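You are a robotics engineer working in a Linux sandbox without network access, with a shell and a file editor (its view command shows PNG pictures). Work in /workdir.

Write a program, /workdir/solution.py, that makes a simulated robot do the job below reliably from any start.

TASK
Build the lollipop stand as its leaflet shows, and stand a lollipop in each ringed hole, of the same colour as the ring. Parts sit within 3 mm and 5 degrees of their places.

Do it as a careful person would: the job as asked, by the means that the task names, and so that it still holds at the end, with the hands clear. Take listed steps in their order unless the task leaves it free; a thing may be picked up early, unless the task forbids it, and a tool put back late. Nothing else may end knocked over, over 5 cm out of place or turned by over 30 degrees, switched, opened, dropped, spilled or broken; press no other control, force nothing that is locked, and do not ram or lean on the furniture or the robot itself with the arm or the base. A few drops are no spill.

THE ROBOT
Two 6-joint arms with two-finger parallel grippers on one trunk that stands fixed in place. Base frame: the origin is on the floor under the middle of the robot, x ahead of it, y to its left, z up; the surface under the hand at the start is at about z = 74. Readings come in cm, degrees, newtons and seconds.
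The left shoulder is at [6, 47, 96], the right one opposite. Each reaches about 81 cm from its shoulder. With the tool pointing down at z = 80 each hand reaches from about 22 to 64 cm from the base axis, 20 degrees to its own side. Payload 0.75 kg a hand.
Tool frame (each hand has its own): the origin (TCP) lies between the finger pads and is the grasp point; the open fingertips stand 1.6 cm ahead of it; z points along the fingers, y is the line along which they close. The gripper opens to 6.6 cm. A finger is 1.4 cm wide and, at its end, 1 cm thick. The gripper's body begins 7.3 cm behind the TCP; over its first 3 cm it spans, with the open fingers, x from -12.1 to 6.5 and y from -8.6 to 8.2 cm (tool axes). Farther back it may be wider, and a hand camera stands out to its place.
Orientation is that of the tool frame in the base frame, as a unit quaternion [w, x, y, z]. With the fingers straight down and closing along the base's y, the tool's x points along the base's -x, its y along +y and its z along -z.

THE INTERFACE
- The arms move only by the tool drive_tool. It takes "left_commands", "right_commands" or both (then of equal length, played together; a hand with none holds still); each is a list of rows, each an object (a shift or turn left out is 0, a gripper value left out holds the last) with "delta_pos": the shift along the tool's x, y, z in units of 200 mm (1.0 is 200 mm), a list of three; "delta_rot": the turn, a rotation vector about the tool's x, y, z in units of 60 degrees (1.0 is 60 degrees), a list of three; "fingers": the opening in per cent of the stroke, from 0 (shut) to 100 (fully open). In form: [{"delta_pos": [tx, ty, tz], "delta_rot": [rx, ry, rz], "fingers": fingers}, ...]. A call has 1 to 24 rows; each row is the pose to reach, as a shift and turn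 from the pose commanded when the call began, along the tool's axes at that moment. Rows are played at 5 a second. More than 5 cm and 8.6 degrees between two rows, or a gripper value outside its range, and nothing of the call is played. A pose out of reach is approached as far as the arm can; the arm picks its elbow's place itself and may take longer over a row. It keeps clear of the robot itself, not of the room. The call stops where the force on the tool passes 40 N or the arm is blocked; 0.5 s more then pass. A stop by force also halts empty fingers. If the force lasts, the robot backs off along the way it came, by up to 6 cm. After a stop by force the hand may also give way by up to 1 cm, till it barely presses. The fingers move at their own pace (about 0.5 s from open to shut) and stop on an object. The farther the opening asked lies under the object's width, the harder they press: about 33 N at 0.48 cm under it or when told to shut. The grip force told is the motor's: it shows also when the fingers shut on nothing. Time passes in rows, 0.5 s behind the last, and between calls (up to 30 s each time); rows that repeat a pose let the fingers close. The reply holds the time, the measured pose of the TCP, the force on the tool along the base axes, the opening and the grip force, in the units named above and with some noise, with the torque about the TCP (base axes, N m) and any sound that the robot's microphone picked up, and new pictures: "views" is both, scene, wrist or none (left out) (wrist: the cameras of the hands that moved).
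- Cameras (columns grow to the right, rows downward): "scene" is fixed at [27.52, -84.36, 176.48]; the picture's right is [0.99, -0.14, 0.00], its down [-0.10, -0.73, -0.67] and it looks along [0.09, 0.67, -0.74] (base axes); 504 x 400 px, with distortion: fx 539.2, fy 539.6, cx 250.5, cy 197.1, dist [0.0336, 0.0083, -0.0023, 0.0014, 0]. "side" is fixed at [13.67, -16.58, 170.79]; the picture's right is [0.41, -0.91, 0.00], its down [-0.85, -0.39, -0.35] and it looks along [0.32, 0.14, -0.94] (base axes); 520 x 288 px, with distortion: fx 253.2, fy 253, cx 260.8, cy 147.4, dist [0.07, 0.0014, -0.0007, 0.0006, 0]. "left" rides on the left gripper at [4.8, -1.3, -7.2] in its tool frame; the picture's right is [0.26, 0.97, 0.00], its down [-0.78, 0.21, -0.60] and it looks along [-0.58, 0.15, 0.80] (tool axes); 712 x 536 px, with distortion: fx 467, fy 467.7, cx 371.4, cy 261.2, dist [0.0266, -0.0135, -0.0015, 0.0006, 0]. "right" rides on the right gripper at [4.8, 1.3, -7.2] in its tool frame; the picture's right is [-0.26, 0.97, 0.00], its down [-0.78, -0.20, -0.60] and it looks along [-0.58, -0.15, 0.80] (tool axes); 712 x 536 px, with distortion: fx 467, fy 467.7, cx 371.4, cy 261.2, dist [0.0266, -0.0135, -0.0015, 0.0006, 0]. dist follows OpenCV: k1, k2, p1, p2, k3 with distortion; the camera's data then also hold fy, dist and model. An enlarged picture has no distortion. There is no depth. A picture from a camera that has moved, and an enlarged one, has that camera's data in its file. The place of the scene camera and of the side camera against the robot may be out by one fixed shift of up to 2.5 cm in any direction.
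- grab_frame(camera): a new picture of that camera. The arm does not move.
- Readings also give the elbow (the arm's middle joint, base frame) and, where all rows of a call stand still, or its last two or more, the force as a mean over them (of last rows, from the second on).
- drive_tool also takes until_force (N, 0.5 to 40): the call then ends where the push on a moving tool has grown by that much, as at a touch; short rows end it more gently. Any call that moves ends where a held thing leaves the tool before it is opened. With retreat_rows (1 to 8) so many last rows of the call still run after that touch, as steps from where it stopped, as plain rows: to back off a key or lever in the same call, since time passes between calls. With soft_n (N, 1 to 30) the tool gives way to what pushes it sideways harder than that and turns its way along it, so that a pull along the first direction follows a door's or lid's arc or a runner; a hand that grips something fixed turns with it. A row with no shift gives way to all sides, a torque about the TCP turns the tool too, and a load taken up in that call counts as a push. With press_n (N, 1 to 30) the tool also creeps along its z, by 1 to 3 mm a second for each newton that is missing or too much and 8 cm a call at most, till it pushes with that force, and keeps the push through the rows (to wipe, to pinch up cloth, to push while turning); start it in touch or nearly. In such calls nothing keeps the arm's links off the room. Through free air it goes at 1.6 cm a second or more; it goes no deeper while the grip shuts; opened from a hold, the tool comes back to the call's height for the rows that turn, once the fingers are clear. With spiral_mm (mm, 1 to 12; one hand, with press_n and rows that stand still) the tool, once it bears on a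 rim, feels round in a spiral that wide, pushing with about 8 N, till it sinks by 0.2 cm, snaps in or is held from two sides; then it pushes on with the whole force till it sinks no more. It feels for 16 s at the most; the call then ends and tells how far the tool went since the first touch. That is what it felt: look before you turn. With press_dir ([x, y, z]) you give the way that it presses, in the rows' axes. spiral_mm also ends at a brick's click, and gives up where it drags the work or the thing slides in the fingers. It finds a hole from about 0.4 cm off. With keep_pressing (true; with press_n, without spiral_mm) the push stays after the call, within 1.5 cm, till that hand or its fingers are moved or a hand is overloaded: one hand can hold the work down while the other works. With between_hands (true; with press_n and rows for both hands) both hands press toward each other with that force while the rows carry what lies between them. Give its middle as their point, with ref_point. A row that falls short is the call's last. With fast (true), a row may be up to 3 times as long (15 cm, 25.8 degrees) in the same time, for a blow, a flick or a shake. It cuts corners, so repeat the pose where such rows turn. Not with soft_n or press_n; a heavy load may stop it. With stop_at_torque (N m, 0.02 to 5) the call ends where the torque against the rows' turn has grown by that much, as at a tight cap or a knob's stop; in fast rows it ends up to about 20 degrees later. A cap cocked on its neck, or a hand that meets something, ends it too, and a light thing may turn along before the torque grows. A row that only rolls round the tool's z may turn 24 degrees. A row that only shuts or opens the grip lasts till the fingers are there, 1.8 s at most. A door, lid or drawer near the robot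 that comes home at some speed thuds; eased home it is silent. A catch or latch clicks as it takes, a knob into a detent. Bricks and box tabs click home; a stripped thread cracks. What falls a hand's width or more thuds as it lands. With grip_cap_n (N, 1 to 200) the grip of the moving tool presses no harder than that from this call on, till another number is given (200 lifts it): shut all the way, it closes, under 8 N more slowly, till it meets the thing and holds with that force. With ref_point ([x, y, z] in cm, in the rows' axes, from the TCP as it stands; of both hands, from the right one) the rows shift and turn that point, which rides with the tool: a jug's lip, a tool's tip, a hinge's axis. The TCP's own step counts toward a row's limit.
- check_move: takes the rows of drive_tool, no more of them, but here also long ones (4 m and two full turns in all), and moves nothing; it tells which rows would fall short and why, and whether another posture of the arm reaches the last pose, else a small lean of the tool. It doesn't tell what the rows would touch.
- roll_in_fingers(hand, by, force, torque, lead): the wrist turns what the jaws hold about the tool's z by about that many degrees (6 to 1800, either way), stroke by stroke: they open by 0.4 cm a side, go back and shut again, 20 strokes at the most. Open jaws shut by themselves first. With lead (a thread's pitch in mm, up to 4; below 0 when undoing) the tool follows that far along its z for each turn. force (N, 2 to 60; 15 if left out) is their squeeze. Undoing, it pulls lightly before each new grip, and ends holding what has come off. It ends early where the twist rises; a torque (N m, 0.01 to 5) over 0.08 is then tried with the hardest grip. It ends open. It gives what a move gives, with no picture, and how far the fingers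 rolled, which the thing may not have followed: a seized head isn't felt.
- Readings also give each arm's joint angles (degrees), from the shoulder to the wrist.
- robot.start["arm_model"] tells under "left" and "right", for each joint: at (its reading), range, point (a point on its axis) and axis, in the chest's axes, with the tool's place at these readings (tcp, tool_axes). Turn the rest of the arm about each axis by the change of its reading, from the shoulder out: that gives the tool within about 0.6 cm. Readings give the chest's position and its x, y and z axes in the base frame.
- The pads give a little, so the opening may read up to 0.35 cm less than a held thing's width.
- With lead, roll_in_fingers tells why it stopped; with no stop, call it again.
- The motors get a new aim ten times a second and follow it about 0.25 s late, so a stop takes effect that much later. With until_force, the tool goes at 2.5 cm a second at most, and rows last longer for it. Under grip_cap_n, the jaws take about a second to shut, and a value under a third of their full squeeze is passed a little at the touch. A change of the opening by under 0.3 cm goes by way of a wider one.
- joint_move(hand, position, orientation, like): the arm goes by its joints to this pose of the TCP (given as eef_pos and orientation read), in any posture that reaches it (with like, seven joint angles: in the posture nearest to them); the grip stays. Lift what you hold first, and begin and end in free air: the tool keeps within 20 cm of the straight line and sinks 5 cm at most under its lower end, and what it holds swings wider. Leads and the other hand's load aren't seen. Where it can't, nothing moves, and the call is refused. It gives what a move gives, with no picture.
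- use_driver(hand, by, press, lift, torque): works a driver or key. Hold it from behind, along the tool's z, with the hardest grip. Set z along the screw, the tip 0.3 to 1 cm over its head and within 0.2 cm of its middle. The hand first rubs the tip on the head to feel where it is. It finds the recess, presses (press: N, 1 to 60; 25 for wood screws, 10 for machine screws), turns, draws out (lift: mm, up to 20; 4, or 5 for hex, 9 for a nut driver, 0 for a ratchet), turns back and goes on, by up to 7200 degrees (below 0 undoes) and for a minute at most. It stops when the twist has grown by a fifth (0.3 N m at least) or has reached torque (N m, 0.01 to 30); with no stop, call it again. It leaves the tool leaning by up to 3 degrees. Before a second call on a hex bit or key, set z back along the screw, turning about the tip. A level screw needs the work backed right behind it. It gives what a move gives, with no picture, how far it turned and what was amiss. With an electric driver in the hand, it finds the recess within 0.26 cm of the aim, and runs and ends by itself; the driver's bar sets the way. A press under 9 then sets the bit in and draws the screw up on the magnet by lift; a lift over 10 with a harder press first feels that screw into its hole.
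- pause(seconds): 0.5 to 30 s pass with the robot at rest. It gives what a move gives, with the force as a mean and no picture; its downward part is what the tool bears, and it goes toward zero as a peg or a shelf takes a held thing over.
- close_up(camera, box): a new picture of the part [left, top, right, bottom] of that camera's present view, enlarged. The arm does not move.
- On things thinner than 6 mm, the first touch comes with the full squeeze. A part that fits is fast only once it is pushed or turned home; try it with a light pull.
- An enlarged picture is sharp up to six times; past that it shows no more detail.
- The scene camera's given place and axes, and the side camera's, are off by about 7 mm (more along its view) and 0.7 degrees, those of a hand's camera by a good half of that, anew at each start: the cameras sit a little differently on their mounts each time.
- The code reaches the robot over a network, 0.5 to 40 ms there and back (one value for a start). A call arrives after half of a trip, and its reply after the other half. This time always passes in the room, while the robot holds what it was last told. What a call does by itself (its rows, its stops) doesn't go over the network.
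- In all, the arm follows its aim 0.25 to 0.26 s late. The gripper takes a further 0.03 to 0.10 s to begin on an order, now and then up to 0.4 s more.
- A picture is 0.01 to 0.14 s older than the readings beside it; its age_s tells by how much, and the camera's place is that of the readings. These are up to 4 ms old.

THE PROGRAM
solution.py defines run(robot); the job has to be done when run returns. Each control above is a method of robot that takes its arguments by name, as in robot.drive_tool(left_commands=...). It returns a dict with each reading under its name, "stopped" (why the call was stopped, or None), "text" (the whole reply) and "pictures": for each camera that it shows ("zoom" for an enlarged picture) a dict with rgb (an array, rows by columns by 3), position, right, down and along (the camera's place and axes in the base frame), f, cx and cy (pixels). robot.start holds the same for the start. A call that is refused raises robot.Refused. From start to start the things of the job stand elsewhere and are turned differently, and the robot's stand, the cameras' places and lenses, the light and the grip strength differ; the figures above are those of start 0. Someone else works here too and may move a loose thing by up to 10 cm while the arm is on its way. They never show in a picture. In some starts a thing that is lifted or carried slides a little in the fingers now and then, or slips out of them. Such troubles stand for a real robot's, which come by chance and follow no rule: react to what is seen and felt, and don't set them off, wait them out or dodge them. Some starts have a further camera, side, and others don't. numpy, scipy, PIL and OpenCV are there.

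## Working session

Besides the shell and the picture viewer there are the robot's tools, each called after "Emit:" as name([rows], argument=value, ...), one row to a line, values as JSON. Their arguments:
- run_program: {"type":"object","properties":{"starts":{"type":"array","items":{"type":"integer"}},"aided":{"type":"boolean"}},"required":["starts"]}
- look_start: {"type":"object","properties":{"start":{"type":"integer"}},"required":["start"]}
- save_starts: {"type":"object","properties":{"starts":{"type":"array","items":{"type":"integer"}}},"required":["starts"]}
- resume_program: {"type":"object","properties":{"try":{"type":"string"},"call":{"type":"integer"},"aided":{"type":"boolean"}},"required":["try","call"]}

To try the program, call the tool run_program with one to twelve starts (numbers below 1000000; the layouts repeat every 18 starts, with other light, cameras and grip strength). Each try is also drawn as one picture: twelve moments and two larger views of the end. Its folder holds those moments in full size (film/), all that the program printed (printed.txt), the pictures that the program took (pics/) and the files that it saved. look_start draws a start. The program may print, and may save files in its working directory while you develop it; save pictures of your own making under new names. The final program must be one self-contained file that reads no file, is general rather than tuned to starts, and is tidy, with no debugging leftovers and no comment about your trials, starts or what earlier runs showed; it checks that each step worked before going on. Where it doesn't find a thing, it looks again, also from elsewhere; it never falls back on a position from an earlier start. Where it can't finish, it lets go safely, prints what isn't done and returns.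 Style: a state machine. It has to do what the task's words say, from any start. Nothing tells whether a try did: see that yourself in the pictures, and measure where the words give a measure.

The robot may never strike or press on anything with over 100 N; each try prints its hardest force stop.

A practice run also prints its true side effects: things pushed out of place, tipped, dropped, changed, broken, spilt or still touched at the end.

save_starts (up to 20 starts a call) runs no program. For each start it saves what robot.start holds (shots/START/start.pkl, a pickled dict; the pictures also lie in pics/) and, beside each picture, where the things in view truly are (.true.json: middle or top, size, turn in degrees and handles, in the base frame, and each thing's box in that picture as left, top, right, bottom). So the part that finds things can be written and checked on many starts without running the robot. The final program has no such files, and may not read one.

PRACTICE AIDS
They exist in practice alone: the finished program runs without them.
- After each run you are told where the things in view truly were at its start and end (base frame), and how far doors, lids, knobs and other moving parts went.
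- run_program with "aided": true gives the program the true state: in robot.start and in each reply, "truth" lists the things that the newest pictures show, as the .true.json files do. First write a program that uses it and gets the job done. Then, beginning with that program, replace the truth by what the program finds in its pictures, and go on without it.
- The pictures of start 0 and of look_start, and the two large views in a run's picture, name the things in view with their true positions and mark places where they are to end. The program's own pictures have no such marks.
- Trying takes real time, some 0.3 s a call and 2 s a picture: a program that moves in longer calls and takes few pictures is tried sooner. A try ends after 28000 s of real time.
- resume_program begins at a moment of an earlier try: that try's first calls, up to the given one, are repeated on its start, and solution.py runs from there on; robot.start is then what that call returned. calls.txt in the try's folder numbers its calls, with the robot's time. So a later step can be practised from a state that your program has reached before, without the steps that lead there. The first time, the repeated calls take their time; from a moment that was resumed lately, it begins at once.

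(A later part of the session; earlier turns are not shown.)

```bash
cd /workdir; ls runs/059_start209 | head; ls runs/059_start209/pics | wc -l; grep -n "held thing\|stopped" runs/059_start209/calls.txt | head; sed -n 1,12p runs/059_start209/calls.txt; cat dev/hook.py | head -120
```

```text
calls.txt
film
film.png
pics
printed.txt
solution.py
1132
1 3.5 s drive_tool
2 4.2 s joint_move
3 5.2 s drive_tool
4 8.0 s drive_tool
5 8.7 s joint_move
6 9.7 s drive_tool
7 12.5 s drive_tool
8 14.6 s drive_tool
9 18.0 s drive_tool
10 23.5 s drive_tool
11 27.4 s drive_tool
12 29.4 s drive_tool


# ================================================================ development hook
import pickle, time, traceback, os, sys
np.set_printoptions(precision=2, suppress=True, linewidth=220)
import builtins
_LOG = open('log.txt', 'w'); _TAIL = []
def print(*a):
    builtins.print(*a, file=_LOG, flush=True); s = ' '.join(map(str, a)); _TAIL.append(s[:170])
    if s.startswith(('Setback', 'EXC', 'Not in', 'The stand', 'real')): builtins.print('[%d %.0fs]' % (DEV['calls'] + DEV['base_calls'], DEV['last']['clock']), s)
DEV = dict(calls=0, pics={}, views=[], log=[], t0=time.time(), last=None)
class Tap:
    def __init__(self, robot):
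        self._robot = robot; self.Refused = robot.Refused; self.start = robot.start
        self._note(self.start)
    def _note(self, r):
        if 'clock' in r: DEV['last'] = r
        if r.get('truth'): DEV['truth'] = r['truth']
        for c, p in (r.get('pictures') or {}).items():
            p['id'] = (c, DEV['pics'].get(c, 0)); DEV['pics'][c] = p['id'][1] + 1
    def __getattr__(self, name):
        f = getattr(self._robot, name)
        def call(**kw):
            r = f(**kw); DEV['calls'] += 1; self._note(r)
            DEV['log'].append((DEV['calls'], name, kw, {k: v for k, v in r.items() if k not in ('pictures', 'text')}))
            for k in r:
                if 'reach' in k or k == 'heard' or 'short' in k: print('  !!', DEV['calls'] + DEV['base_calls'], k, r[k])
            return r
        return call
_view_init = View.__init__
def _init(self, picture, at, gains=None, mount=None, gap=None):
    _view_init(self, picture, at, gains, mount, gap)
    self.id, self.gains, self.call, self.mount, self.gap = picture.get('id'), gains, DEV['calls'], mount, gap
    DEV['views'].append(self)
    for v in DEV['views'][:-4]:
        if not getattr(v, 'kept', 0) and sys.getrefcount(v) < 5: v.rgb = v.clear = v.tint = None
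View.__init__ = _init
def _dump():
    pickle.dump([dict(id=v.id, at=v.at, gains=v.gains, mount=v.mount, gap=v.gap, arm=v.arm, joints=v.joints, call=v.call) for v in DEV['views']], open('views.pkl', 'wb'))
    pickle.dump(DEV['log'], open('log.pkl', 'wb'))
_run = run
def run(robot):
    try:
        (dev_run if 'dev_run' in globals() else _run)(Tap(robot))
    except Exception:
        print('EXCEPTION', ''.join(traceback.format_exc().splitlines(True)[-5:]))
    finally:
        _dump(); builtins.print('filled', sum(s.part is not None for s in DEV['job'].bench.seats)); print('real %.0f s, cpu %.0f s' % (time.time() - DEV['t0'], time.process_time()))

import io, base64, zlib
class _P(pickle.Pickler):
    def persistent_id(self, o):
        if isinstance(o, Tap): return ('robot',)
        if isinstance(o, View): return ('none',)
        if isinstance(o, dict) and o and all(isinstance(v, tuple) and len(v) == 2 and getattr(v[1], 'ndim', 0) == 3 for v in o.values()): return ('none',)
        if o is NOT_FOUND: return ('class', 'NOT_FOUND')
        if isinstance(o, type) and globals().get(o.__name__) is o: return ('class', o.__name__)
        if o is NO_MOVE: return ('class', 'NO_MOVE')
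        if isinstance(o, dict) and 'rgb' in o: return ('none',)
class _U(pickle.Unpickler):
    def persistent_load(self, p):
        return self.robot if p[0] == 'robot' else globals()[p[1]] if p[0] == 'class' else None
def _thaw(data, robot):
    u = _U(io.BytesIO(zlib.decompress(data))); u.robot = robot
    return u.load()
def _freeze(job, name):
    f = io.BytesIO(); _P(f).dump((job, name)); return zlib.compress(f.getvalue())
DEV['states'] = []; DEV['fits'] = []; DEV['base_calls'] = 0
def _wrap_state(name):
    f = getattr(Job, name)
    def state(self):
        DEV['job'] = self
        m = self.move; k = DEV['calls'] + DEV['base_calls']
        DEV['states'].append((k, name, _freeze(self, name)))
        print('[%d %.0fs] %s' % (k, DEV['last']['clock'], name), (m.part.name, m.arm.name, round(float(m.cost), 1), 'seat' if m.seat else m.goal[:2, 3], m.action + str(np.round(m.sweep, 1)) if m.action != 'grasp' else 'h%d' % m.part.holds.index(m.hold)) if name == 'approach' else '')
        if DEV.get('halt') or DEV.get('stop') and DEV['stop'](self, name): DEV['halt'] = 1; return None
        out = f(self)
        if name == 'find_parts': print('   ', '; '.join('%s %s' % (p.name.split()[0], 'MISSING' if p.pose is None else p.pose[:3, 3].round(1)) for p in self.bench.parts if self.bench.is_loose(p)))
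        return out
    state.__name__ = name
    setattr(Job, name, state)
for _n in 'find_base calibrate_arms survey find_parts choose approach nudge straighten set_upright grasp carry hand_over lay_down line_up insert release check recover regain inspect finish'.split():
    if hasattr(Job, _n): _wrap_state(_n)
def _logged(f):
    def g(outline, views, guess, *a, **k):
        DEV['depth'] = DEV.get('depth', 0) + 1
        try: F = f(outline, views, guess, *a, **k)
        finally: DEV['depth'] -= 1
        if not DEV['depth'] and DEV['states'] and DEV['states'][-1][1] not in ('find_base', 'calibrate_arms', 'find_parts', 'survey'):
            o = getattr(outline, '__self__', None)
            if o is None: o = dict(zip(outline.__code__.co_freevars, (c.cell_contents for c in outline.__closure__))).get('part')
            DEV['fits'].append(dict(call=DEV['calls'] + DEV['base_calls'], state=DEV['states'][-1][1], kind=type(o).__name__, name=getattr(o, 'name', '?'), views=[(v.id, v.at) for v in views], guess=guess, pose=F.pose, counts=F.counts))
            d = to_twist(inv(guess) @ F.pose)
            if DEV.get('loud', 1): print('     fit%d' % (len(DEV['fits']) - 1), getattr(o, 'name', '?'), 'turn', d[:3].round(1), 'move', F.pose[:3, 3] - guess[:3, 3], ' '.join('%s %d/%d' % (n, c[2], c[1]) for n, c in sorted(F.counts.items()) if c[1]))
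        return F
    return g
fit_outline = _logged(fit_outline)
for _c in (Part, Lollipop):
    _c.refit = (lambda f: lambda self, *a: _logged(lambda o, *b: f(self, *b))(self.outline, *a))(_c.refit)
Bench.sight = (lambda f: lambda self, seat, part, at, views: _logged(lambda o, *b: f(self, seat, part, at, views))(part.outline, views, at))(Bench.sight)
dev_print = print
def dev_note(job, what):
    m = job.move; a = m.arm; r = DEV['last']; d = to_twist(inv(m.goal) @ a.tool @ job.aim)
    print('    ', what, 'off', job.offsets().ravel(), 'turn', (m.goal[:3, :3] @ d[:3]).round(1), 'F', r[a.name + '_wrist_force'], 'dq', a.command - a.read, 'gap', a.gap)
_play = Arm.play
def _play_logged(self, path, *a, **k):
    try: return _play(self, path, *a, **k)
    finally: DEV['log'][-1][3]['cmd'] = (self.name, self.command, self.read)
Arm.play = _play_logged
_dump0 = _dump
def _dump():
    _dump0(); pickle.dump(DEV['states'], open('states.pkl', 'wb')); pickle.dump(DEV['fits'], open('fits.pkl', 'wb'))
def dev_print(*a):
    if a[0].strip() != '?': print(*a)
```

View /workdir/runs/059_start209/film.png

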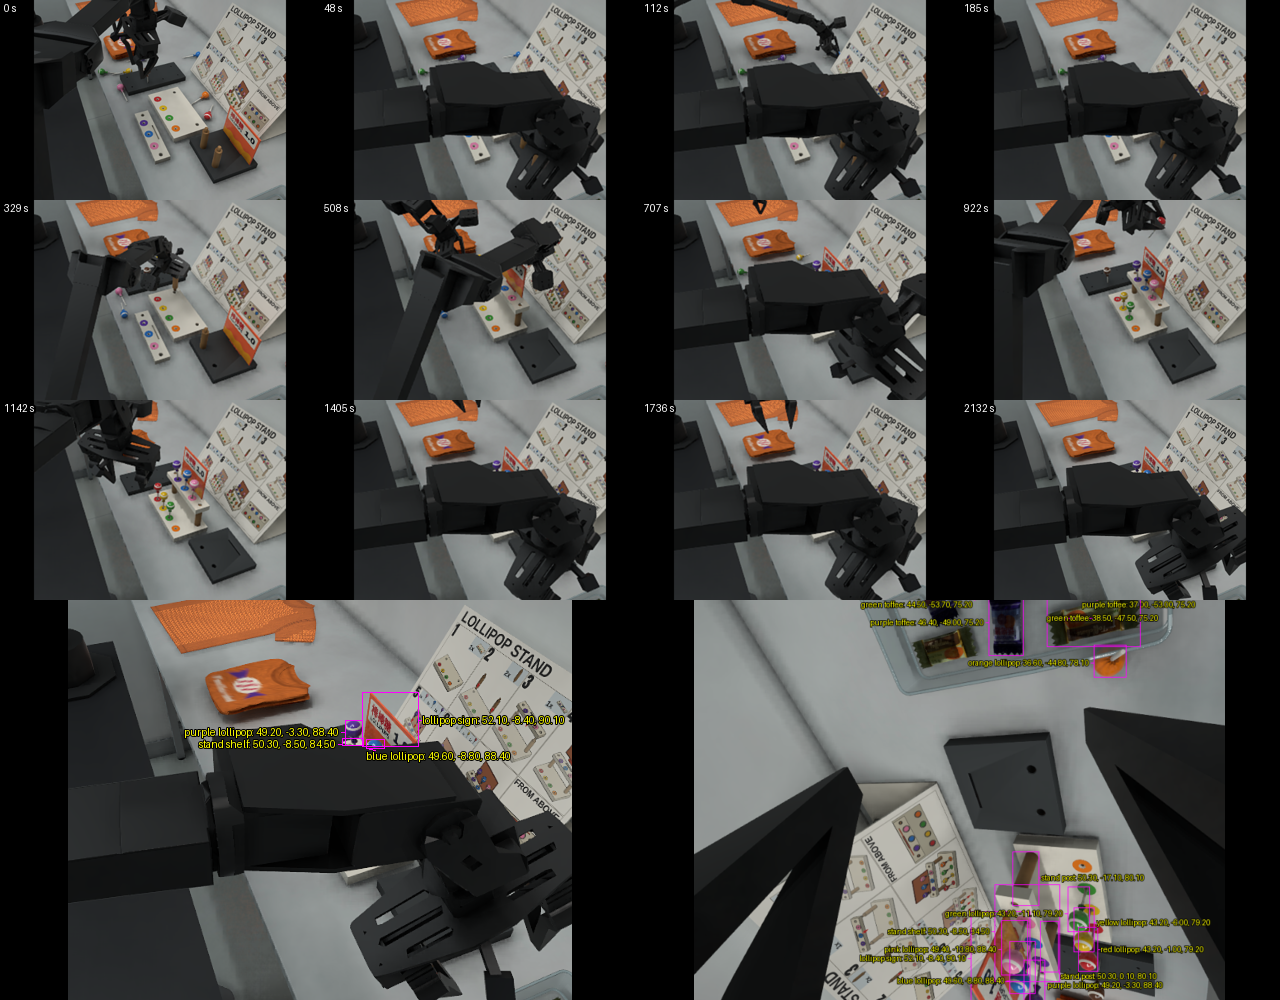

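```bash
cd /workdir && cat src/e_parts.py
```

```text
# ---------------------------------------------------------------- the parts

TABLE = 74.0
RING_RADIUS = 1.35
FULL_GAP = 6.6
PAD = 0.65  # how far the middle of the finger pads lies ahead of the tool's origin
SPINS = pose(rz(np.arange(0, 360, 10)))


def rod_edges(name, cue, eye, radius, low, high, count, ends):
    """The silhouette of a rod along z: its two sides and the named ends."""
    axes = rz(heading(eye))
    spread = math.degrees(math.acos(min(radius / max(norm(eye[:2]), 1e-6), 1)))
    edges, count = [], math.ceil(count * min(1.3 * norm(unit(eye)[:2]), 1))
    for side in (-1, 1):
        outward = axes @ rz(side * spread)[:, 0]
        edges.append(line_edge(name, cue, radius * outward + low * UP, radius * outward + high * UP, outward, count))
    for z, sense in ((low, -1), (high, 1)):
        if z in ends:
            span = (spread, 360 - spread) if (eye[2] - z) * sense > 0 else (-spread, spread)
            edges.append(arc_edge(ends[z], cue, z * UP, radius, round(4 + 12 * radius), axes, span))
            edges[-1].outward = edges[-1].outward + sense * UP
    return edges


def passes_rod(eye, points, radius, low, high):
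    """Whether the lines of sight to the points go through a rod along z."""
    rays = points - eye
    limits = np.sort((np.array([low, high]) - eye[2]) / (rays[:, 2:] + 1e-9), 1)
    nearest = -rays[:, :2] @ eye[:2] / (np.sum(rays[:, :2] ** 2, 1) + 1e-9)
    return norm(eye[:2] + rays[:, :2] * np.clip(nearest, *limits.T)[:, None]) < radius


def pitch(direction):
    """How far a direction in the tool frame is turned from the fingers toward the side that the camera looks at."""
    return np.degrees(np.arctan2(-direction[..., 0], direction[..., 2]))


@dataclass
class Hold:
    """A way to hold a part."""
    points: list  # where the pads may take it
    width: float
    opening: float
    cost: float = 0.0
    skew: float = 3.5  # how far the closing line may be from square
    depth: float = PAD  # how far ahead of the tool's origin the point lies
    banks: tuple = (0,)  # how the closing line may slope
    for_seat: bool = True
    across: tuple = (1, 0, 0)  # the closing line on a part with flat faces
    dip: float = 0.0  # how far the fingers then go on, to bear on what lies before them

    @property
    def release(self):
        return self.width + 1.1

    def is_filled(self, gap):
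        return max(self.width - 0.6, 0.08) < gap < self.width + 0.4


# the fingers that nudge a part: shut beside it, shut and bearing on it, or open about a lollipop's head
PUSHING = Hold([], 0.0, 0.0, banks=(0, -12, 12, -24, 24))
DRAGGING, ROLLING = Hold([], 0.0, 0.0, dip=1.6), Hold([], 2.64, 3.0)


class Part:
    """A thing on the table: where it is, how it looks, the room that it takes and how it is held.

    `turns` leave it the same, and `resting` is how it lies on a level. It goes into its seat by `depth`,
    of which it may slide the last `drop` by itself. With `telling` outline points in view, it should be seen.
    """
    blocks, holds, turns, depth, drop, resting, telling = (), (), np.eye(4)[None], 0.0, 0.0, None, 100
    pushes = ((1, 0), (2, 1.5), (5, 2))  # downward and wiggling forces with which it is coaxed home
    ends = ()  # where it may be pushed

    def __init__(self, name):
        self.name, self.pose = name, None

    def skew(self, closing, hold):
        """How far a closing line, given in the part's frame, is from square to its faces."""
        return 90 - np.abs(90 - angle_between(closing, hold.across))

    def grips(self, at, hold):
        """Its poses in the tool frame for all the ways to take it by a hold. Flat faces are taken squarely."""
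        at = at if isinstance(self, Rod) else levelled(at)
        level_axis = at[:3, np.argmin(np.abs(at[2, :2]))]
        azimuth, lean, bank = grid(heading(level_axis) + np.arange(0, 360, 10), np.arange(-72, 73, 4), hold.banks)
        R = np.swapaxes(tool_axes(azimuth, lean, 180) @ rx(bank), 1, 2) @ at[:3, :3]
        R = R[self.skew(R[:, 1], hold) < hold.skew]
        return np.concatenate([pose(R, hold.depth * UP - R @ point) for point in np.array(hold.points)])

    def eased(self):
        """The pose into which the fingers are to push it as they shut, so that it comes away freely."""
        return self.pose

    def settled(self, helds, hold):
        """Its poses in the tool frame once the fingers have shut on it."""
        return shift(z=-0.6 * hold.dip) @ helds

    def nudges(self):
        """The ways to shift it as it lies: a hold, the fingertips' starts, heading and sweep, and its new pose."""
        for end, slant, sweep in itertools.product(self.ends, (0, 25, -25), (3.5, 5.5, 8, 12)):
            end, inward = apply(self.pose, end), -self.pose[:3, :3] @ end
            if abs(unit(inward)[2]) < 0.3:
                way, travel = rz(heading(inward) + slant)[:, 0], sweep - 0.7
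                turn = rz(-slant * travel / (2 * norm(inward)))
                goal = pose(turn, end + travel * way - turn @ end) @ self.pose
                yield PUSHING, (end - 1.8 * way - UP)[None], heading(way), sweep, goal

    def refit(self, views, guess, covariance, hinge):
        """Fits the part near a guess; it may have swung about the z axis of a hinge."""
        swings = range(-18, 19, 6)
        fits = [fit_outline(self.outline, views, guess, covariance, (16, 10, 6, 4, 3), start=start)
                for start in hinge @ pose(rz(swings)) @ inv(hinge) @ guess]
        return fits[np.argmax([fit.matched() - 0.15 * abs(swing) for fit, swing in zip(fits, swings)])]

    def is_located(self, fit):
        """Whether a fit tells its pose well enough to take it."""
        return self.is_seen(fit)

    def is_standing(self):
        return self.pose is not None and self.pose[2, 2] > 0.9

    def solids(self, at=None):
        return [block(self.pose if at is None else at, *sizes) for sizes in self.blocks]

    def spheres(self):
        """Spheres (x, y, z, radius) that stand for the part while it is carried."""
        rows = []
        for *spans, radius in self.blocks:
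            size = max(radius, 0.7)
            inset = size - radius
            steps = [np.linspace(a + inset, b - inset, math.ceil((b - a) / 2.5) + 1) if b - a > 2 * inset
                     else [(a + b) / 2] for a, b in spans]
            rows += [(*point, size) for point in itertools.product(*steps)]
        return np.array(rows)


class Board(Part):
    """A drilled board; its frame lies in the middle of the top, x toward the back, y to the left."""
    size, rings, holes = (), {}, ()

    def __init__(self, name):
        super().__init__(name)
        x, y = self.size[0] / 2, self.size[1] / 2
        self.blocks = (((-x, x), (-y, y), (-self.size[2], 0), 0.0),)
        self.edges = [arc_edge(colour, colour, np.r_[xy, 0], RING_RADIUS, 36) for colour, xy in self.rings.items()]
        self.edges += self.rim(0)

    def rim(self, z):
        x, y, edges = self.size[0] / 2, self.size[1] / 2, []
        for s in (-1, 1):
            edges.append(line_edge('rim', 'light', (s * x, -y, z), (s * x, y, z), (s, 0, 0), 40))
            edges.append(line_edge('rim', 'light', (-x, s * y, z), (x, s * y, z), (0, s, 0), round(4 * x)))
        return edges

    def outline(self, eye):
        return self.edges

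    def landmarks(self):
        return apply(self.pose, np.vstack([edge.points[::12] for edge in self.edges]))

    def is_seen(self, fit):
        return (fit.matched(*self.rings) > 40 and fit.share(*self.rings) > 0.5
                and fit.matched('rim') > 20 and fit.share('rim') > 0.4)


class Base(Board):
    size = (12.0, 22.0, 2.6)
    rings = {'orange': (-3.7, -7.5), 'green': (-3.7, -2.5), 'yellow': (-3.7, 2.5), 'red': (-3.7, 7.5)}
    holes = ((3.5, 8.6), (3.5, -8.6))


class Shelf(Board):
    size = (4.8, 20.4, 1.8)
    rings = {'pink': (-0.8, -5.0), 'blue': (-0.8, 0.0), 'purple': (-0.8, 5.0)}
    holes = ((0.0, 8.6), (0.0, -8.6))
    slot = (1.5, 0.0)
    depth, resting, ends = 1.5, shift(z=1.8), ((0, 10.2, -0.9), (0, -10.2, -0.9))
    holds = [Hold([(0, y, -0.55) for y in (0, -2.5, 2.5, -5, 5)], 4.8, opening, cost)
             for opening, cost in ((6.4, 0), (5.5, 1.5))]
    holds += [Hold([(0, y, -0.9) for y in ys], 4.8, 5.8, cost, depth=1.1, for_seat=False)
              for ys, cost in (((0, -3, 3, -6, 6), 2), ((-7.5, 7.5, -9, 9), 4))]

    def outline(self, eye):
        z = -self.size[2]
        if eye[2] > z / 2:
            return self.edges
        return self.rim(z) + [arc_edge('hole', 'light', np.r_[xy, z], -0.55, 16) for xy in self.holes]

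    def is_seen(self, fit):
        return super().is_seen(fit) or fit.matched('hole') > 10 and fit.share('rim') > 0.5

    def refit(self, views, guess, covariance, hinge):
        """Its underside does not tell one end from the other, so it may prove to be the other way round."""
        fit, turned = (Part.refit(self, views, at, covariance, hinge) for at in (guess, guess @ pose(rz(180))))
        return turned if turned.matched(*self.rings) > fit.matched(*self.rings) + 20 else fit

    def grip_cost(self, held):
        return (norm(held[:, :3, 3] - PAD * UP) / 3.5) ** 2 + (pitch(-held[:, :3, 2]) / 50) ** 2


class Rod(Part):
    """A part that is round about its z axis."""
    turns, telling = SPINS, 50

    def skew(self, closing, hold):
        return np.abs(90 - angle_between(closing, UP))


class Post(Rod):
    """A rod with a pin at each end; its frame lies in its middle, z along it."""
    radius, half, pin_radius, pin = 1.0, 3.5, 0.5, 1.5
    blocks = (((0, 0), (0, 0), (-2.8, 2.8), 1.05), ((0, 0), (0, 0), (-4.6, 4.6), 0.5))
    depth, resting, turns = 1.5, pose(ry(90), UP), np.concatenate([SPINS, SPINS @ pose(rx(180))])
    ends = ((0, 0, 5), (0, 0, -5))
    holds = [Hold([(0, 0, 2.0), (0, 0, -2.0)], 2.0, opening, cost) for opening, cost in ((3.7, 0), (2.7, 1.5))]
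    holds += [Hold([(0, 0, z) for z in (0, 2.5, -2.5)], 2.0, 3.0, 2.5, depth=1.15, banks=(0, -12, 12), for_seat=False),
              Hold([(0, 0, 4.4), (0, 0, -4.4)], 1.0, 1.9, 4, depth=1.2, banks=(0, -12, 12, -24, 24), for_seat=False)]

    def grip_cost(self, held):
        return ((pitch(held[:, :3, 3] - PAD * UP) - 20) / 70) ** 2

    def outline(self, eye):
        end = self.half + self.pin - 0.05
        body = rod_edges('body', 'wood', eye, self.radius, -self.half, self.half, 24,
                         {-self.half: 'shoulder', self.half: 'shoulder'})
        pins = rod_edges('pin', 'wood', eye, self.pin_radius, self.half, end, 6, {end: 'pin'})
        pins += rod_edges('pin', 'wood', eye, self.pin_radius, -end, -self.half, 6, {-end: 'pin'})
        return ([edge.without(passes_rod(eye, edge.points, self.pin_radius + 0.1, -end, end)) for edge in body]
                + [edge.without(passes_rod(eye, edge.points, self.radius + 0.1, -self.half, self.half))
                   for edge in pins])

    def is_seen(self, fit):
        return fit.matched() > 20 and fit.share() > 0.45


class Sign(Part):
    """A printed panel with a tab below; its frame lies in the middle of the panel's lower edge, x toward the back."""
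    half_width, height, half_tab, tab, half_thickness = 7.0, 10.6, 3.0, 1.7, 0.15
    blocks = (((0, 0), (-6.9, 6.9), (0.1, 10.5), 0.15), ((0, 0), (-2.9, 2.9), (-1.6, 0), 0.15))
    depth, drop, pushes = 1.45, 0.2, ((0, 0), (1, 1), (3, 1.5))
    holds = [Hold([(0, y, 8.6) for y in (0, -2.5, 2.5, -5, 5)], 0.3, 4.5),
             Hold([(0, 0, -1.1)], 6.0, FULL_GAP, depth=2.2, for_seat=False, across=(0, 1, 0), dip=1.2)]
    straddle = Hold([(0, y, 10.0) for y in (0, -2.5, 2.5)], 0.3, 5.0)
    pivot = shift(z=depth / 2 - tab)  # about which it rocks in a slot

    def eased(self):
        """Lifted as it leans, its tab would jam in the slot."""
        return levelled(self.pose @ self.pivot) @ inv(self.pivot) if self.is_standing() else self.pose

    def nudges(self):
        """It may be dragged by a point that lies on the table."""
        starts = apply(self.pose, np.stack(grid([0], (-4.5, 0, 4.5), (2, 8.5)), -1))
        starts = starts[starts[:, 2] < TABLE + 1.3]
        for azimuth, sweep in itertools.product(range(0, 360, 30), (6, 13)) if len(starts) else ():
            yield DRAGGING, starts, azimuth, sweep, pose(p=sweep * rz(azimuth)[:, 0]) @ self.pose

    def grip_cost(self, held):
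        return ((pitch(-held[:, :3, 2]) - 20) / 70) ** 2 + (apply(inv(held), [PAD * UP])[:, 0, 1] / 4) ** 2

    def outline(self, eye):
        w, h, t, d = self.half_width, self.height, self.half_tab, -self.tab
        lines = [('top', (-w, h), (w, h), (0, 1), 40), ('tab', (-t, d), (t, d), (0, -1), 18)]
        for s in (-1, 1):
            lines += [('side', (s * w, 0), (s * w, h), (s, 0), 30), ('foot', (s * t, 0), (s * w, 0), (0, -1), 12),
                      ('tab', (s * t, d), (s * t, 0), (s, 0), 5)]
        edges = []
        for name, a, b, outward, count in lines:
            facing = (eye[1:] - a) @ outward > 0
            x = self.half_thickness * np.sign(eye[0]) * (-1 if facing else 1)
            edges.append(line_edge(name, 'print', (x, *a), (x, *b), (x, *outward), count))
        return edges

    def is_seen(self, fit):
        return fit.matched() > 40 and fit.share('top', 'side', 'foot') > 0.4


class Lollipop(Rod):
    """Its frame lies in the middle of the head, z pointing away from the stick."""
    radius, stick_radius, neck, length = 1.36, 0.19, 2.6, 7.5
    blocks = (((0, 0), (0, 0), (0, 0), 1.35), ((0, 0), (0, 0), (-7.3, -2), 0.25))
    depth, drop, resting, pushes = 1.45, 0.3, pose(ry(-81.2), 1.35 * UP), ((0, 0), (0, 1))
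    holds = [Hold([(0, 0, 0)], 2.64, 4.3, 0, 42), Hold([(0, 0, 0)], 2.64, 3.3, 1.5, 42),
             Hold([(0, 0, 0)], 2.64, 3.3, 2.5, 50, 0.9, (0, -12, 12), False),
             Hold([(0, 0, z) for z in (-3.3, -4.4, -5.5)], 0.38, 1.4, 2.5, 4, 1.1, (0, -8, 8, -16, 16), False),
             Hold([(0, 0, z) for z in (-3.8, -5.2)], 0.38, 2.6, 4, 46, 1.1, (0, -10, 10), False)]

    def __init__(self, colour):
        super().__init__(colour + ' lollipop')
        self.colour = colour

    def grip_cost(self, held):
        """The hand's own camera has to see the tip, between the fingers and past the head."""
        angle, skew = pitch(-held[:, :3, 2]), np.abs(held[:, 1, 2])
        is_tip_shown = (angle > 58) & (angle < 100) & (skew < 0.2)
        return np.where(is_tip_shown, ((angle - 74) / 16) ** 2 + (skew / 0.15) ** 2, np.inf)

    def settled(self, helds, hold):
        """Pads that shut on the stick turn it square."""
        if hold.width > 1:
            return helds
        along = unit(helds[..., :3, 2] * [1, 0, 1])
        across = np.broadcast_to((0, 1, 0), along.shape)
        point = inv(helds)[..., 2, :] @ (0, 0, hold.depth, 1)
        R = np.stack([np.cross(across, along), across, along], -1)
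        return pose(R, hold.depth * UP - along * point[..., None])

    def rolled(self, way):
        """Its pose after its head is pushed along the table; the tip trails."""
        stick = -self.length * self.pose[:3, 2]
        return pose(rz(heading(stick - way) - heading(stick)) @ self.pose[:3, :3], self.pose[:3, 3] + way)

    def nudges(self):
        for azimuth, sweep in itertools.product(range(0, 360, 15), (1.5, 2.3, 3.5)):
            yield ROLLING, self.pose[None, :3, 3], azimuth, sweep, self.rolled((sweep - 0.5) * rz(azimuth)[:, 0])

    def sink(self, solids):
        """Lets the stick of a lying lollipop come down until it meets the table or one of the solids."""
        head, stick = self.pose[:3, 3], -self.pose[:3, 2]
        for angle in np.arange(angle_between(stick, -UP), 45, -0.5):
            lower = pose(rz(heading(stick)) @ ry(-angle), head)
            points = apply(lower, np.outer(np.linspace(-2, -self.length, 20), UP))
            if points[-1, 2] < TABLE + self.stick_radius or clearance(points, 0, solids) <= 0:
                break
            self.pose = lower

    def head_outline(self, eye):
        share = min(self.radius ** 2 / (eye @ eye), 0.9)
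        return [arc_edge('head', self.colour, eye * share, self.radius * math.sqrt(1 - share), 48,
                         turn_onto(UP, unit(eye)))]

    def outline(self, eye):
        head = self.head_outline(eye)[0]
        stick = rod_edges('stick', 'plain', eye, self.stick_radius, -self.length, -self.neck - 0.2, 20,
                          {-self.length: 'tip'})
        return [head.without(head.points[:, 2] < -0.8 * self.radius),
                *(edge.without(self.is_covered(eye, edge.points)) for edge in stick)]

    def is_covered(self, eye, points):
        """Whether the head or the wrapper's neck lies on the lines of sight to the points."""
        behind_head = norm(np.cross(unit(points - eye), eye)) < self.radius + 0.05
        return behind_head | passes_rod(eye, points, 0.5, -self.neck, -1)

    def stick_evidence(self, views, head, directions, margin):
        """How well the pictures show a coloured neck, and a stick, that go from the head in each direction."""
        steps = np.r_[1.8, 2.2, np.linspace(3.0, 7.0, 9), [self.length] * 3]
        beyond = np.r_[np.zeros(12), margin, 2 * margin]
        weights = np.array([[1, 1] + [0] * 12, [0, 0] + [1] * 9 + [2, -2, -1]]).T
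        total, count = np.array([0.5, 0]), np.array([1, 3])
        for view in views:
            eye = view.at[:3, 3]
            points = head + directions[:, None] * steps[:, None]
            across = unit(np.cross(directions, head - eye))[:, None]
            points += np.cross(unit(points - eye), across) * beyond[:, None]
            (middle, seen), *sides = (view.colours_at(points + k * margin * across) for k in (0, -1, 1))
            evidence = np.clip(np.minimum(*(stands_out(middle, side, 'plain') for side, _ in sides)), 0, 1)
            evidence[:, :2] = likeness(*hue_saturation(middle[:, :2]), self.colour)
            seen &= norm(np.cross(unit(points - eye), head - eye)) > self.radius + 0.1
            total = total + (evidence * seen) @ weights
            count = count + seen @ np.maximum(weights, 0)
        return (total / count).T

    def refit(self, views, guess, covariance, hinge):
        """Fits the head, then the stick. On the table the stick keeps its slope, which one view does not tell."""
        asides = np.stack(grid((0, -1.3, 1.3), (0, -1.3, 1.3), [0]), -1) @ views[0].at[:3, :3].T
        fits = (fit_outline(self.head_outline, views, guess, covariance, (28, 16, 9, 5, 3), start=start)
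                for start in pose(p=asides) @ guess)
        fit = max(fits, key=Fit.matched)
        if self.is_standing():
            return fit
        head, stick, play = fit.pose[:3, 3], -guess[:3, 2], 8 if self.pose is None else 0
        across = unit(np.cross(hinge[:3, 2], stick))
        swing, sway = grid(np.arange(-36, 36.1, 0.75), np.arange(-play, play + 0.1, 0.5))
        directions = (rz(swing) @ ry(sway))[..., 0] @ np.array([stick, across, np.cross(stick, across)])
        scores = self.stick_evidence(views, head, directions, 0.33)[1] - (swing / 120) ** 2 - (sway / 25) ** 2
        guess = pose(turn_onto(stick, directions[np.argmax(scores)]) @ guess[:3, :3], head)
        covariance = doubt((0.1 + play / 4, 0.1 + play / 4, 2), 0.04, pose(guess[:3, :3].T @ hinge[:3, :3]))
        whole = fit_outline(self.outline, views, guess, covariance, (5, 4, 3))
        return whole if self.is_located(whole) else fit

    def is_seen(self, fit, least_share=0.45):
        return fit.matched('head') > 12 and max(fit.share('head'), fit.share('stick')) > least_share

    def is_located(self, fit):
        return self.is_seen(fit) and (self.is_standing() or fit.matched('stick') >= 12)
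```

```bash
cd /workdir && cat src/h_plan.py
```

```text
# ---------------------------------------------------------------- planning

WORLD = np.eye(4)
ROBOT_BODY = block(WORLD, (-30, 18), (-60, 60), (0, 83.5))
DETOUR, NUDGE = 5.0, 4.0  # the costs of laying a part down on the way, and of pushing it aside
MEETING = (42, 0, TABLE + 34)  # where one hand may pass a part to the other


def table_top(height):
    return block(WORLD, (10, 120), (-100, 100), (0, TABLE + height))


@dataclass(eq=False)
class Seat:
    """A place on a board, the points where the part goes in, the parts that may go there, and the one that is there."""
    name: str
    board: Board
    place: np.ndarray
    mouths: list
    takers: list
    part: Part = None

    def entries(self):
        return apply(self.board.pose, self.mouths)

    def offsets(self, at, home):
        """How far a part is from its home, at each point where it goes in."""
        return apply(at @ inv(home), self.entries()) - self.entries()


@dataclass
class Take:
    """The ways in which an arm can take a part by a hold: the part's poses in the tool, and their costs."""
    arm: Arm
    part: Part
    hold: Hold
    helds: np.ndarray
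    costs: np.ndarray

    def only(self, rows):
        return Take(self.arm, self.part, self.hold, self.helds[rows], self.costs[rows])


@dataclass(order=True)
class Move:
    """An arm takes a part, held at a pose in its tool, to a goal: in a seat, on the table, or in the air, from
    where the other arm's onward move goes on.

    Instead it may nudge or straighten the part, by a sweep of the fingers that is given in the tool frame.
    """
    cost: float
    arm: Arm = field(default=None, compare=False)
    part: Part = field(default=None, compare=False)
    hold: Hold = field(default=None, compare=False)
    held: np.ndarray = field(default=None, compare=False)
    goal: np.ndarray = field(default=None, compare=False)
    seat: Seat = field(default=None, compare=False)
    action: str = field(default='grasp', compare=False)
    sweep: np.ndarray = field(default=None, compare=False)
    onward: 'Move' = field(default=None, compare=False)


NO_MOVE = Move(np.inf)


def is_above_table(tools, gap):
    spheres = hand_spheres(gap)
    return np.min(apply(tools, spheres[:, :3])[..., 2] - spheres[:, 3], -1) > TABLE - 0.3


class Bench:
    """What is known of the things on the table, and the choice of the next move."""

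    def __init__(self, arms):
        self.arms = arms
        self.base, self.shelf, self.sign = base, shelf, sign = Base('base'), Shelf('shelf'), Sign('sign')
        self.posts = [Post('post'), Post('post')]
        lollipops = {colour: Lollipop(colour) for colour in (*shelf.rings, *base.rings, 'brown')}
        self.lollipops = list(lollipops.values())
        self.parts = [base, shelf, sign, *self.posts, *self.lollipops]
        pins = [(*xy, 2 * Post.half + Post.pin) for xy in base.holes]
        slot = [(shelf.slot[0], y, 0) for y in (-Sign.half_tab, Sign.half_tab)]
        self.steps = [
            [Seat('post', base, shift(*xy, Post.half), [(*xy, 0)], self.posts) for xy in base.holes],
            [Seat('shelf', base, shift(base.holes[0][0], 0, 2 * Post.half + shelf.size[2]), pins, [shelf])],
            [Seat('sign', shelf, shift(*shelf.slot, Sign.tab - Sign.depth), slot, [sign])],
            *([Seat(lollipops[colour].name, board, shift(*xy, Lollipop.length - Lollipop.depth), [(*xy, 0)],
                    [lollipops[colour]]) for colour, xy in board.rings.items()] for board in (shelf, base))]
        self.seats = [seat for step in self.steps for seat in step]
        self.table, self.clutter, self.marked = None, [], None
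        self.within_reach, self.failures = set(), []

    def is_loose(self, part):
        return part is not self.base and all(seat.part is not part for seat in self.seats)

    def is_at_hand(self, part):
        return part.pose is not None and self.is_loose(part)

    def filled(self):
        return sum(seat.part is not None for seat in self.seats)

    def missing(self):
        return [part for part in self.parts if part.pose is None]

    def home(self, seat):
        """Where a seat's part is to be, also while the shelf is not yet up."""
        if self.is_loose(seat.board):
            return self.home(self.steps[1][0]) @ seat.place
        return seat.board.pose @ seat.place

    def move_stand(self, board, seen):
        """Shifts the base and all that is built on it over the table, so that a board comes to where it was seen."""
        turn = rz(heading(seen[:3, 0]) - heading(board.pose[:3, 0]))
        change = pose(turn, (seen[:3, 3] - turn @ board.pose[:3, 3]) * [1, 1, 0])
        for part in self.parts:
            if not self.is_loose(part):
                part.pose = change @ part.pose
        return change

    def find_parts(self, views):
        """Maps the table and finds all that is loose on it, but for a part that is known to be half in its seat."""
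        self.table, self.clutter, self.within_reach = TableMap(self.base.pose, views), [], set()
        for part in self.parts:
            if self.is_loose(part) and not self.is_at_a_seat(part):
                part.pose = None

        def is_free(point):
            return clearance(point[None], 0, [*self.things(), self.table.leaflet]) > 0.3
        for part in self.missing():
            if part in (self.shelf, self.sign):
                part.pose = (find_shelf if part is self.shelf else find_sign)(part, self.table).pose
            else:
                part.pose = (find_post if part in self.posts else find_lollipop)(part, self.table, is_free).pose
        if self.sign.is_standing():
            self.table.align_holder(self.sign.eased())
        self.clutter, self.marked = self.table.clutter(self.things())
        for lollipop in filter(self.is_at_hand, self.lollipops):
            lollipop.sink(self.things(lollipop))

    def bare_outline(self, part, at):
        """A part's outline at a pose, without what the other things hide of it."""
        solids = self.things(part)

        def outline(eye):
            edges = part.outline(eye)
            points = apply(at, np.vstack([edge.points for edge in edges]))
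            hidden = ~is_in_sight(apply(at, [eye]), points, solids)[0]
            return list(map(Edge.without, edges, np.split(hidden, np.cumsum([len(edge.points) for edge in edges]))))
        return outline

    def sight(self, seat, part, at, views):
        """Fits a part that is thought to be in a seat, at about this pose."""
        mouth, outline = inv(at) @ pose(p=seat.entries().mean(0)), self.bare_outline(part, at)
        leans = pose(rx([0, 3.5, -3.5, 0, 0]) @ ry([0, 0, 0, 3.5, -3.5]))
        fits = (fit_outline(outline, views, at, doubt(2.5, (0.1, 0.1, 0.5), mouth), (22, 14, 9, 6, 4), start=start)
                for start in at @ mouth @ leans @ inv(mouth))
        return max(fits, key=Fit.matched)

    def is_home(self, seat, part, fit, most_rise=0.4):
        """Whether a fit shows the part upright and all the way down in its seat."""
        home = self.home(seat) @ part.turns
        home = home[np.argmin(norm(rotvec((inv(home) @ fit.pose)[:, :3, :3])))]
        offsets, tilt = seat.offsets(fit.pose, home), angle_between(fit.pose[:3, 2], home[:3, 2])
        dev_print('     home?', seat.name, offsets.ravel(), tilt)
        return part.is_seen(fit) and tilt < 8 and norm(offsets[:, :2]).max() < 0.8 and offsets[:, 2].max() < most_rise

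    def check_seats(self, views):
        """Checks the seated parts that bear nothing else, from the top down; one that is amiss counts as loose."""
        for seat in reversed(self.seats):
            part = seat.part
            bearing = self.posts * (not self.is_loose(self.shelf)) + [other.board for other in self.seats if other.part]
            if part and part not in bearing:
                part.pose = self.home(seat)
                fit = self.sight(seat, part, part.pose, views)
                if fit.seen() >= part.telling and not self.is_home(seat, part, fit):
                    part.pose, seat.part = fit.pose if part.is_seen(fit) else None, None

    def lean(self, views):
        """By how many degrees the sign leans backward in its slot."""
        seat = self.steps[2][0]
        fit = self.sight(seat, self.sign, self.home(seat), views)
        return 90 - angle_between(fit.pose[:3, 2], self.shelf.pose[:3, 0])

    def is_at_a_seat(self, part):
        return part.pose is not None and any(norm(part.pose[:3, 3] - self.home(seat)[:3, 3]) < 2
                                             for seat in self.seats if part in seat.takers)

    def solids(self, *without, filled=()):
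        return [ROBOT_BODY, table_top(-0.4), *self.things(*without, filled=filled)]

    def things(self, *without, filled=()):
        """All that is on the table, but for some parts, and as if some more seats were filled."""
        coming = [seat for seat in filled if seat.part is None]
        gone = [*without, *(part for seat in coming for part in seat.takers if self.is_loose(part))]
        solids = [s for part in self.parts if part.pose is not None and part not in gone for s in part.solids()]
        return self.clutter + solids + [s for seat in coming for s in seat.takers[0].solids(self.home(seat))]

    def takes(self, part, at, hold, solids, for_seat=False):
        """How each arm can take a part at a pose by a hold."""
        helds = part.grips(at, hold)
        lean = angle_between(helds[:, 2, :3] @ at[:3, :3].T, -UP)
        costs = hold.cost + (part.grip_cost(helds) if for_seat else (lean / 40) ** 2)
        near = [solid for solid in solids if solid.distance(at[None, :3, 3])[0] < 12]
        tools, tips, body = at @ inv(helds), hand_spheres(hold.opening)[:12], part.spheres()
        settled = apply(tools @ part.settled(helds, hold), body[:, :3])
        least = min(clearance(apply(at, body[:, :3]), body[:, 3], near), 0) - 0.3
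        usable = (np.isfinite(costs) & (clearance(apply(tools, tips[:, :3]), tips[:, 3], near) > 0.1)
                  & (clearance(settled, body[:, 3], near) > least))
        for arm in self.arms:
            take = Take(arm, part, hold, helds[usable], costs[usable])
            take.costs += self.mishaps(take) + arm.access(tools[usable], solids + part.solids(at), hold.opening)
            if np.isfinite(take.costs).any():
                yield take.only(np.isfinite(take.costs))

    def mishaps(self, take):
        """An extra cost for the grips that are like one that has failed."""
        failed = [move.held for move in self.failures if move.part is take.part and move.arm is take.arm]
        return sum(1.5 * (norm(to_twist(inv(held) @ take.helds) / [8, 8, 8, 1, 1, 1]) < 1.5)
                   for held in failed if len(take.helds))

    def taking_cost(self, part, at, holds, solids):
        return min((take.costs.min() for hold in holds for take in self.takes(part, at, hold, solids)), default=np.inf)

    def setting(self, take, seat, solids):
        """The best of these ways to hold a part, for bringing it into its seat."""
        order = np.argsort(take.costs)
        kinds = np.round(np.column_stack([12 * take.helds[order, :3, 2], take.helds[order, :3, 3]]))
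        if isinstance(take.part, Rod):
            take = take.only(order[np.unique(kinds, axis=0, return_index=True)[1]])
        goals = self.home(seat) @ take.part.turns
        costs = take.costs[:, None] + np.zeros(len(goals))
        cost, (i, j) = take.arm.cheapest(shift(z=take.part.drop) @ goals @ inv(take.helds)[:, None], costs,
                                         solids + take.part.solids(goals[0]), take.hold.release)
        return Move(cost, take.arm, take.part, take.hold, take.helds[i], goals[j], seat)

    def laying(self, take, spots, spot_costs):
        """The best of these ways to hold a part, for laying it down on one of the spots."""
        part, helds = take.part, take.part.settled(take.helds, take.hold)
        tools = shift(z=TABLE) @ part.resting @ part.turns @ inv(helds)[:, None]
        tilts = np.abs(tools[..., 2, 1]) + (tools[..., 2, 2] > -0.3)
        pairs = np.arange(len(tools)), np.argmin(tilts, 1)
        rows = np.flatnonzero((tilts[pairs] < 0.1) & is_above_table(tools[pairs], take.hold.release))
        rows = rows[np.argsort(take.costs[rows])[:60]]
        if not len(rows) or not len(spots):
            return NO_MOVE
        goals = spots[:, None] @ part.turns[pairs[1][rows]]
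        cost, (i, j) = take.arm.cheapest(goals @ inv(helds[rows]), spot_costs[:, None] + take.costs[rows],
                                         self.solids(part), take.hold.release)
        return Move(cost + DETOUR, take.arm, part, take.hold, take.helds[rows[j]], goals[i, j])

    def letting_go(self, move):
        """The move that brings a held part, turned as it is, just above a bare place on the table."""
        arm, part = move.arm, move.part
        centres, radii = arm.spheres(arm.read)
        points = self.table.points[6:-6:4, 6:-6:4].reshape(-1, 3)
        points = points[clearance(points[:, None], 0, self.things(part) + [self.marked]) > 5]
        tools = pose(arm.tool[:3, :3], points + (arm.tool[2, 3] - np.min(centres[:, 2] - radii)) * UP)
        cost, (i,) = arm.cheapest(tools, norm(points - arm.tool[:3, 3]) / 40, self.solids(part), move.hold.release)
        return Move(cost, arm, part, move.hold, move.held, tools[i] @ move.held)

    def spots(self, part):
        """Poses in which a part could lie on bare table, and what the lack of room around each costs."""
        points = self.table.points[6:-6:5, 6:-6:5].reshape(-1, 1, 3)
        spots = (pose(rz(np.arange(0, 360, 20)), points) @ part.resting).reshape(-1, 4, 4)
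        spheres = part.spheres()
        centres = apply(spots, spheres[:, :3])
        room = clearance(centres, spheres[:, 3], self.things(part) + [self.marked])
        good = (room > 1.5) & self.table.covers(centres, 2).all(1)
        spots, room = spots[good], room[good]
        away = norm(spots[:, :2, 3] - self.base.pose[:2, 3]) / 40
        tried = sum(norm(spots[:, :3, 3] - move.goal[:3, 3]) < 10 for move in self.failures if not move.seat)
        return spots, np.clip(4 - room, 0, 4) ** 2 / 8 + away ** 2 + 2 * tried

    def onward(self, part, seat, spots, solids):
        """For each spot, the cost of taking a part from there into its seat, by the best grips that will do."""
        rest, hold = shift(z=TABLE) @ part.resting, part.holds[0]
        helds = part.grips(rest, hold)
        costs = np.where(is_above_table(rest @ inv(helds), hold.opening), part.grip_cost(helds), np.inf)
        order, best = np.argsort(costs)[:np.isfinite(costs).sum()], np.full(len(spots), np.inf)
        while len(order) and not np.isfinite(best).any():
            for arm in self.arms:
                take = Take(arm, part, hold, helds, costs)
                for move in sorted(self.setting(take.only([i]), seat, solids) for i in order[:12])[:3]:
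                    if move < NO_MOVE:
                        best = np.minimum(best, move.cost + arm.access(spots @ inv(move.held), solids, hold.opening))
            order = order[12:]
        return best

    def direct(self, part, seat):
        """The best move of a part straight into its seat."""
        solids = self.solids(part)
        return min((self.setting(take, seat, solids) for hold in part.holds if hold.for_seat
                    for take in self.takes(part, part.pose, hold, solids, True)), default=NO_MOVE)

    def staged(self, part, seat, filled=()):
        """The best move that lays a part where it can be taken well for its seat, once some more seats are filled."""
        best = NO_MOVE
        if part.resting is not None:
            spots, costs = self.spots(part)
            costs += self.onward(part, seat, spots, self.solids(part, filled=filled))
            spots, costs = spots[np.isfinite(costs)], costs[np.isfinite(costs)]
            for hold in part.holds:
                if len(spots) and DETOUR + costs.min() + hold.cost + 1 < best.cost:
                    takes = self.takes(part, part.pose, hold, self.solids(part))
                    best = min([best, *(self.laying(take, spots, costs) for take in takes)])
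        return best

    def handing(self, part, seat):
        """The best move that takes up a fallen part and offers it to the other hand, to bring into its seat."""
        solids, firm, best = self.solids(part), part.holds[0], NO_MOVE
        offers = pose(Rotation.random(3000, np.random.default_rng(0)).as_matrix(), MEETING)
        helds = part.grips(self.home(seat), firm)
        onwards = {arm.other: self.setting(Take(arm, part, firm, helds, part.grip_cost(helds)), seat, solids)
                   for arm in self.arms}
        for take in (take for hold in part.holds for take in self.takes(part, part.pose, hold, solids)):
            onward = onwards[take.arm]
            if onward < NO_MOVE:
                giving, taking = hand_spheres(take.hold.release), hand_spheres(firm.opening)
                room = clearance(apply(onward.held @ inv(take.helds), giving[:, :3]), giving[:, 3],
                                 [Cloud(taking[:, :3], taking[:, 3])])
                take.costs += np.where(room > 0.8, np.maximum(2.5 - room, 0), np.inf)
                costs = onward.cost + onward.arm.access(offers @ inv(onward.held), solids, firm.opening)
                for i in np.argsort(take.costs)[:10]:
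                    cost, (j,) = take.arm.cheapest(offers @ inv(take.helds[i]), costs + take.costs[i], solids,
                                                   take.hold.release)
                    best = min(best, Move(cost, take.arm, part, take.hold, take.helds[i], offers[j], onward=onward))
        return best

    def nudge(self, part):
        """The best sweep of the fingertips that pushes a lying part to where it can be taken."""
        solids, body = self.solids(part), part.spheres()
        least = min(clearance(apply(part.pose, body[:, :3]), body[:, 3], solids), 0.3) - 0.2
        moves = []
        for hold, starts, azimuth, sweep, goal in part.nudges():
            if self.table.covers(goal[:3, 3], 1) and clearance(apply(goal, body[:, :3]), body[:, 3], solids) > least:
                turns = (90, -90, 0, 180) if hold is PUSHING else (90, -90)
                turn, lean, bank, height = grid(turns, np.arange(-42, 43, 6), hold.banks, (0.3, 0.9))
                way, R = sweep * rz(azimuth)[:, 0], tool_axes(azimuth + turn, lean, 180) @ rx(bank)
                lift = height + np.abs(R[:, 2]) @ (0.7, 0.7, 0.5)
                tools = pose(R, starts[:, None] + lift[:, None] * UP - 1.1 * R[:, :, 2])
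                costs = np.array([arm.access(tools, solids + part.solids(), hold.opening)
                                  + arm.access(pose(p=way) @ tools, solids, hold.opening) for arm in self.arms])
                costs = (costs + height + sweep / 4 + (np.hypot(lean, bank) / 40) ** 2) / 2
                costs += 3 * max(3.4 - clearance(goal[None, :3, 3], 0, self.things(part)), 0)
                i, j, k = np.unravel_index(np.argmin(costs), costs.shape)
                moves.append(Move(costs.min(), self.arms[i], part, hold, inv(tools[j, k]) @ part.pose, goal,
                                  action='nudge', sweep=way @ R[k]))
        moves = [move for move in sorted(moves)[:16] if move < NO_MOVE]
        for move in moves:
            move.cost += NUDGE + min(self.taking_cost(part, move.goal, part.holds[:4], solids), 15)
        return min(moves, default=NO_MOVE)

    def straightening(self, lean):
        """The best sweep of one finger that pushes the top of the leaning sign a little past upright."""
        sign, hold, home = self.sign, self.sign.straddle, self.home(self.steps[2][0])
        sign.pose, sweep = home @ sign.pivot @ pose(ry(lean)) @ inv(sign.pivot), -2.0 * np.sign(lean)
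        start = home @ shift(x=np.sign(sweep) * ((hold.opening - hold.width) / 2 + 0.18) - sweep)
        moves = []
        for take in self.takes(sign, start, hold, self.solids(sign), True):
            held = take.helds[np.argmin(take.costs)]
            moves.append(Move(take.costs.min(), take.arm, sign, hold, held @ inv(start) @ sign.pose, home,
                              action='straighten', sweep=np.array([0, sweep * held[1, 0], 0])))
        return min(moves, default=NO_MOVE)

    def best(self, part, seat):
        move = self.direct(part, seat)
        return move if move.cost < DETOUR else min(move, self.staged(part, seat))

    def clearing(self, stand):
        """A move that lays out a lollipop which would be hard to take once the stand is up, if there is one."""
        stuck = []
        for seat in self.seats:
            part = seat.takers[0]
            if part in self.lollipops and self.is_at_hand(part) and part not in self.within_reach:
                solids = self.solids(part, filled=stand)
                if not self.is_behind(part) and self.taking_cost(part, part.pose, part.holds[:1], solids) < 1.5:
                    self.within_reach.add(part)
                    continue
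                move = self.staged(part, seat, stand)
                if move < NO_MOVE:
                    return move
                stuck.append(part)
        return min(map(self.nudge, stuck), default=NO_MOVE)

    def next_move(self):
        """The next move in the leaflet's order."""
        empty = [seat for seat in self.seats if seat.part is None]
        stand = [seat for seat in empty if seat.takers[0] not in self.lollipops]
        step = next(step for step in self.steps if empty[0] in step)
        due = {seat: list(filter(self.is_at_hand, seat.takers)) for seat in step if seat in empty}

        def moves():
            if stand:
                yield self.clearing(stand)
            for seat, parts in due.items():
                yield min((self.best(part, seat) for part in parts), default=NO_MOVE)
            for seat, parts in due.items():
                yield from (self.handing(part, seat) for part in parts if not isinstance(part, Rod))
                yield from map(self.nudge, parts)
        return next((move for move in moves() if move < NO_MOVE), NO_MOVE)

    def is_behind(self, part):
        x, y, _ = apply(inv(self.base.pose), part.pose[:3, 3])
        return x > 0 and abs(y) < Base.size[1] / 2 + 5
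```

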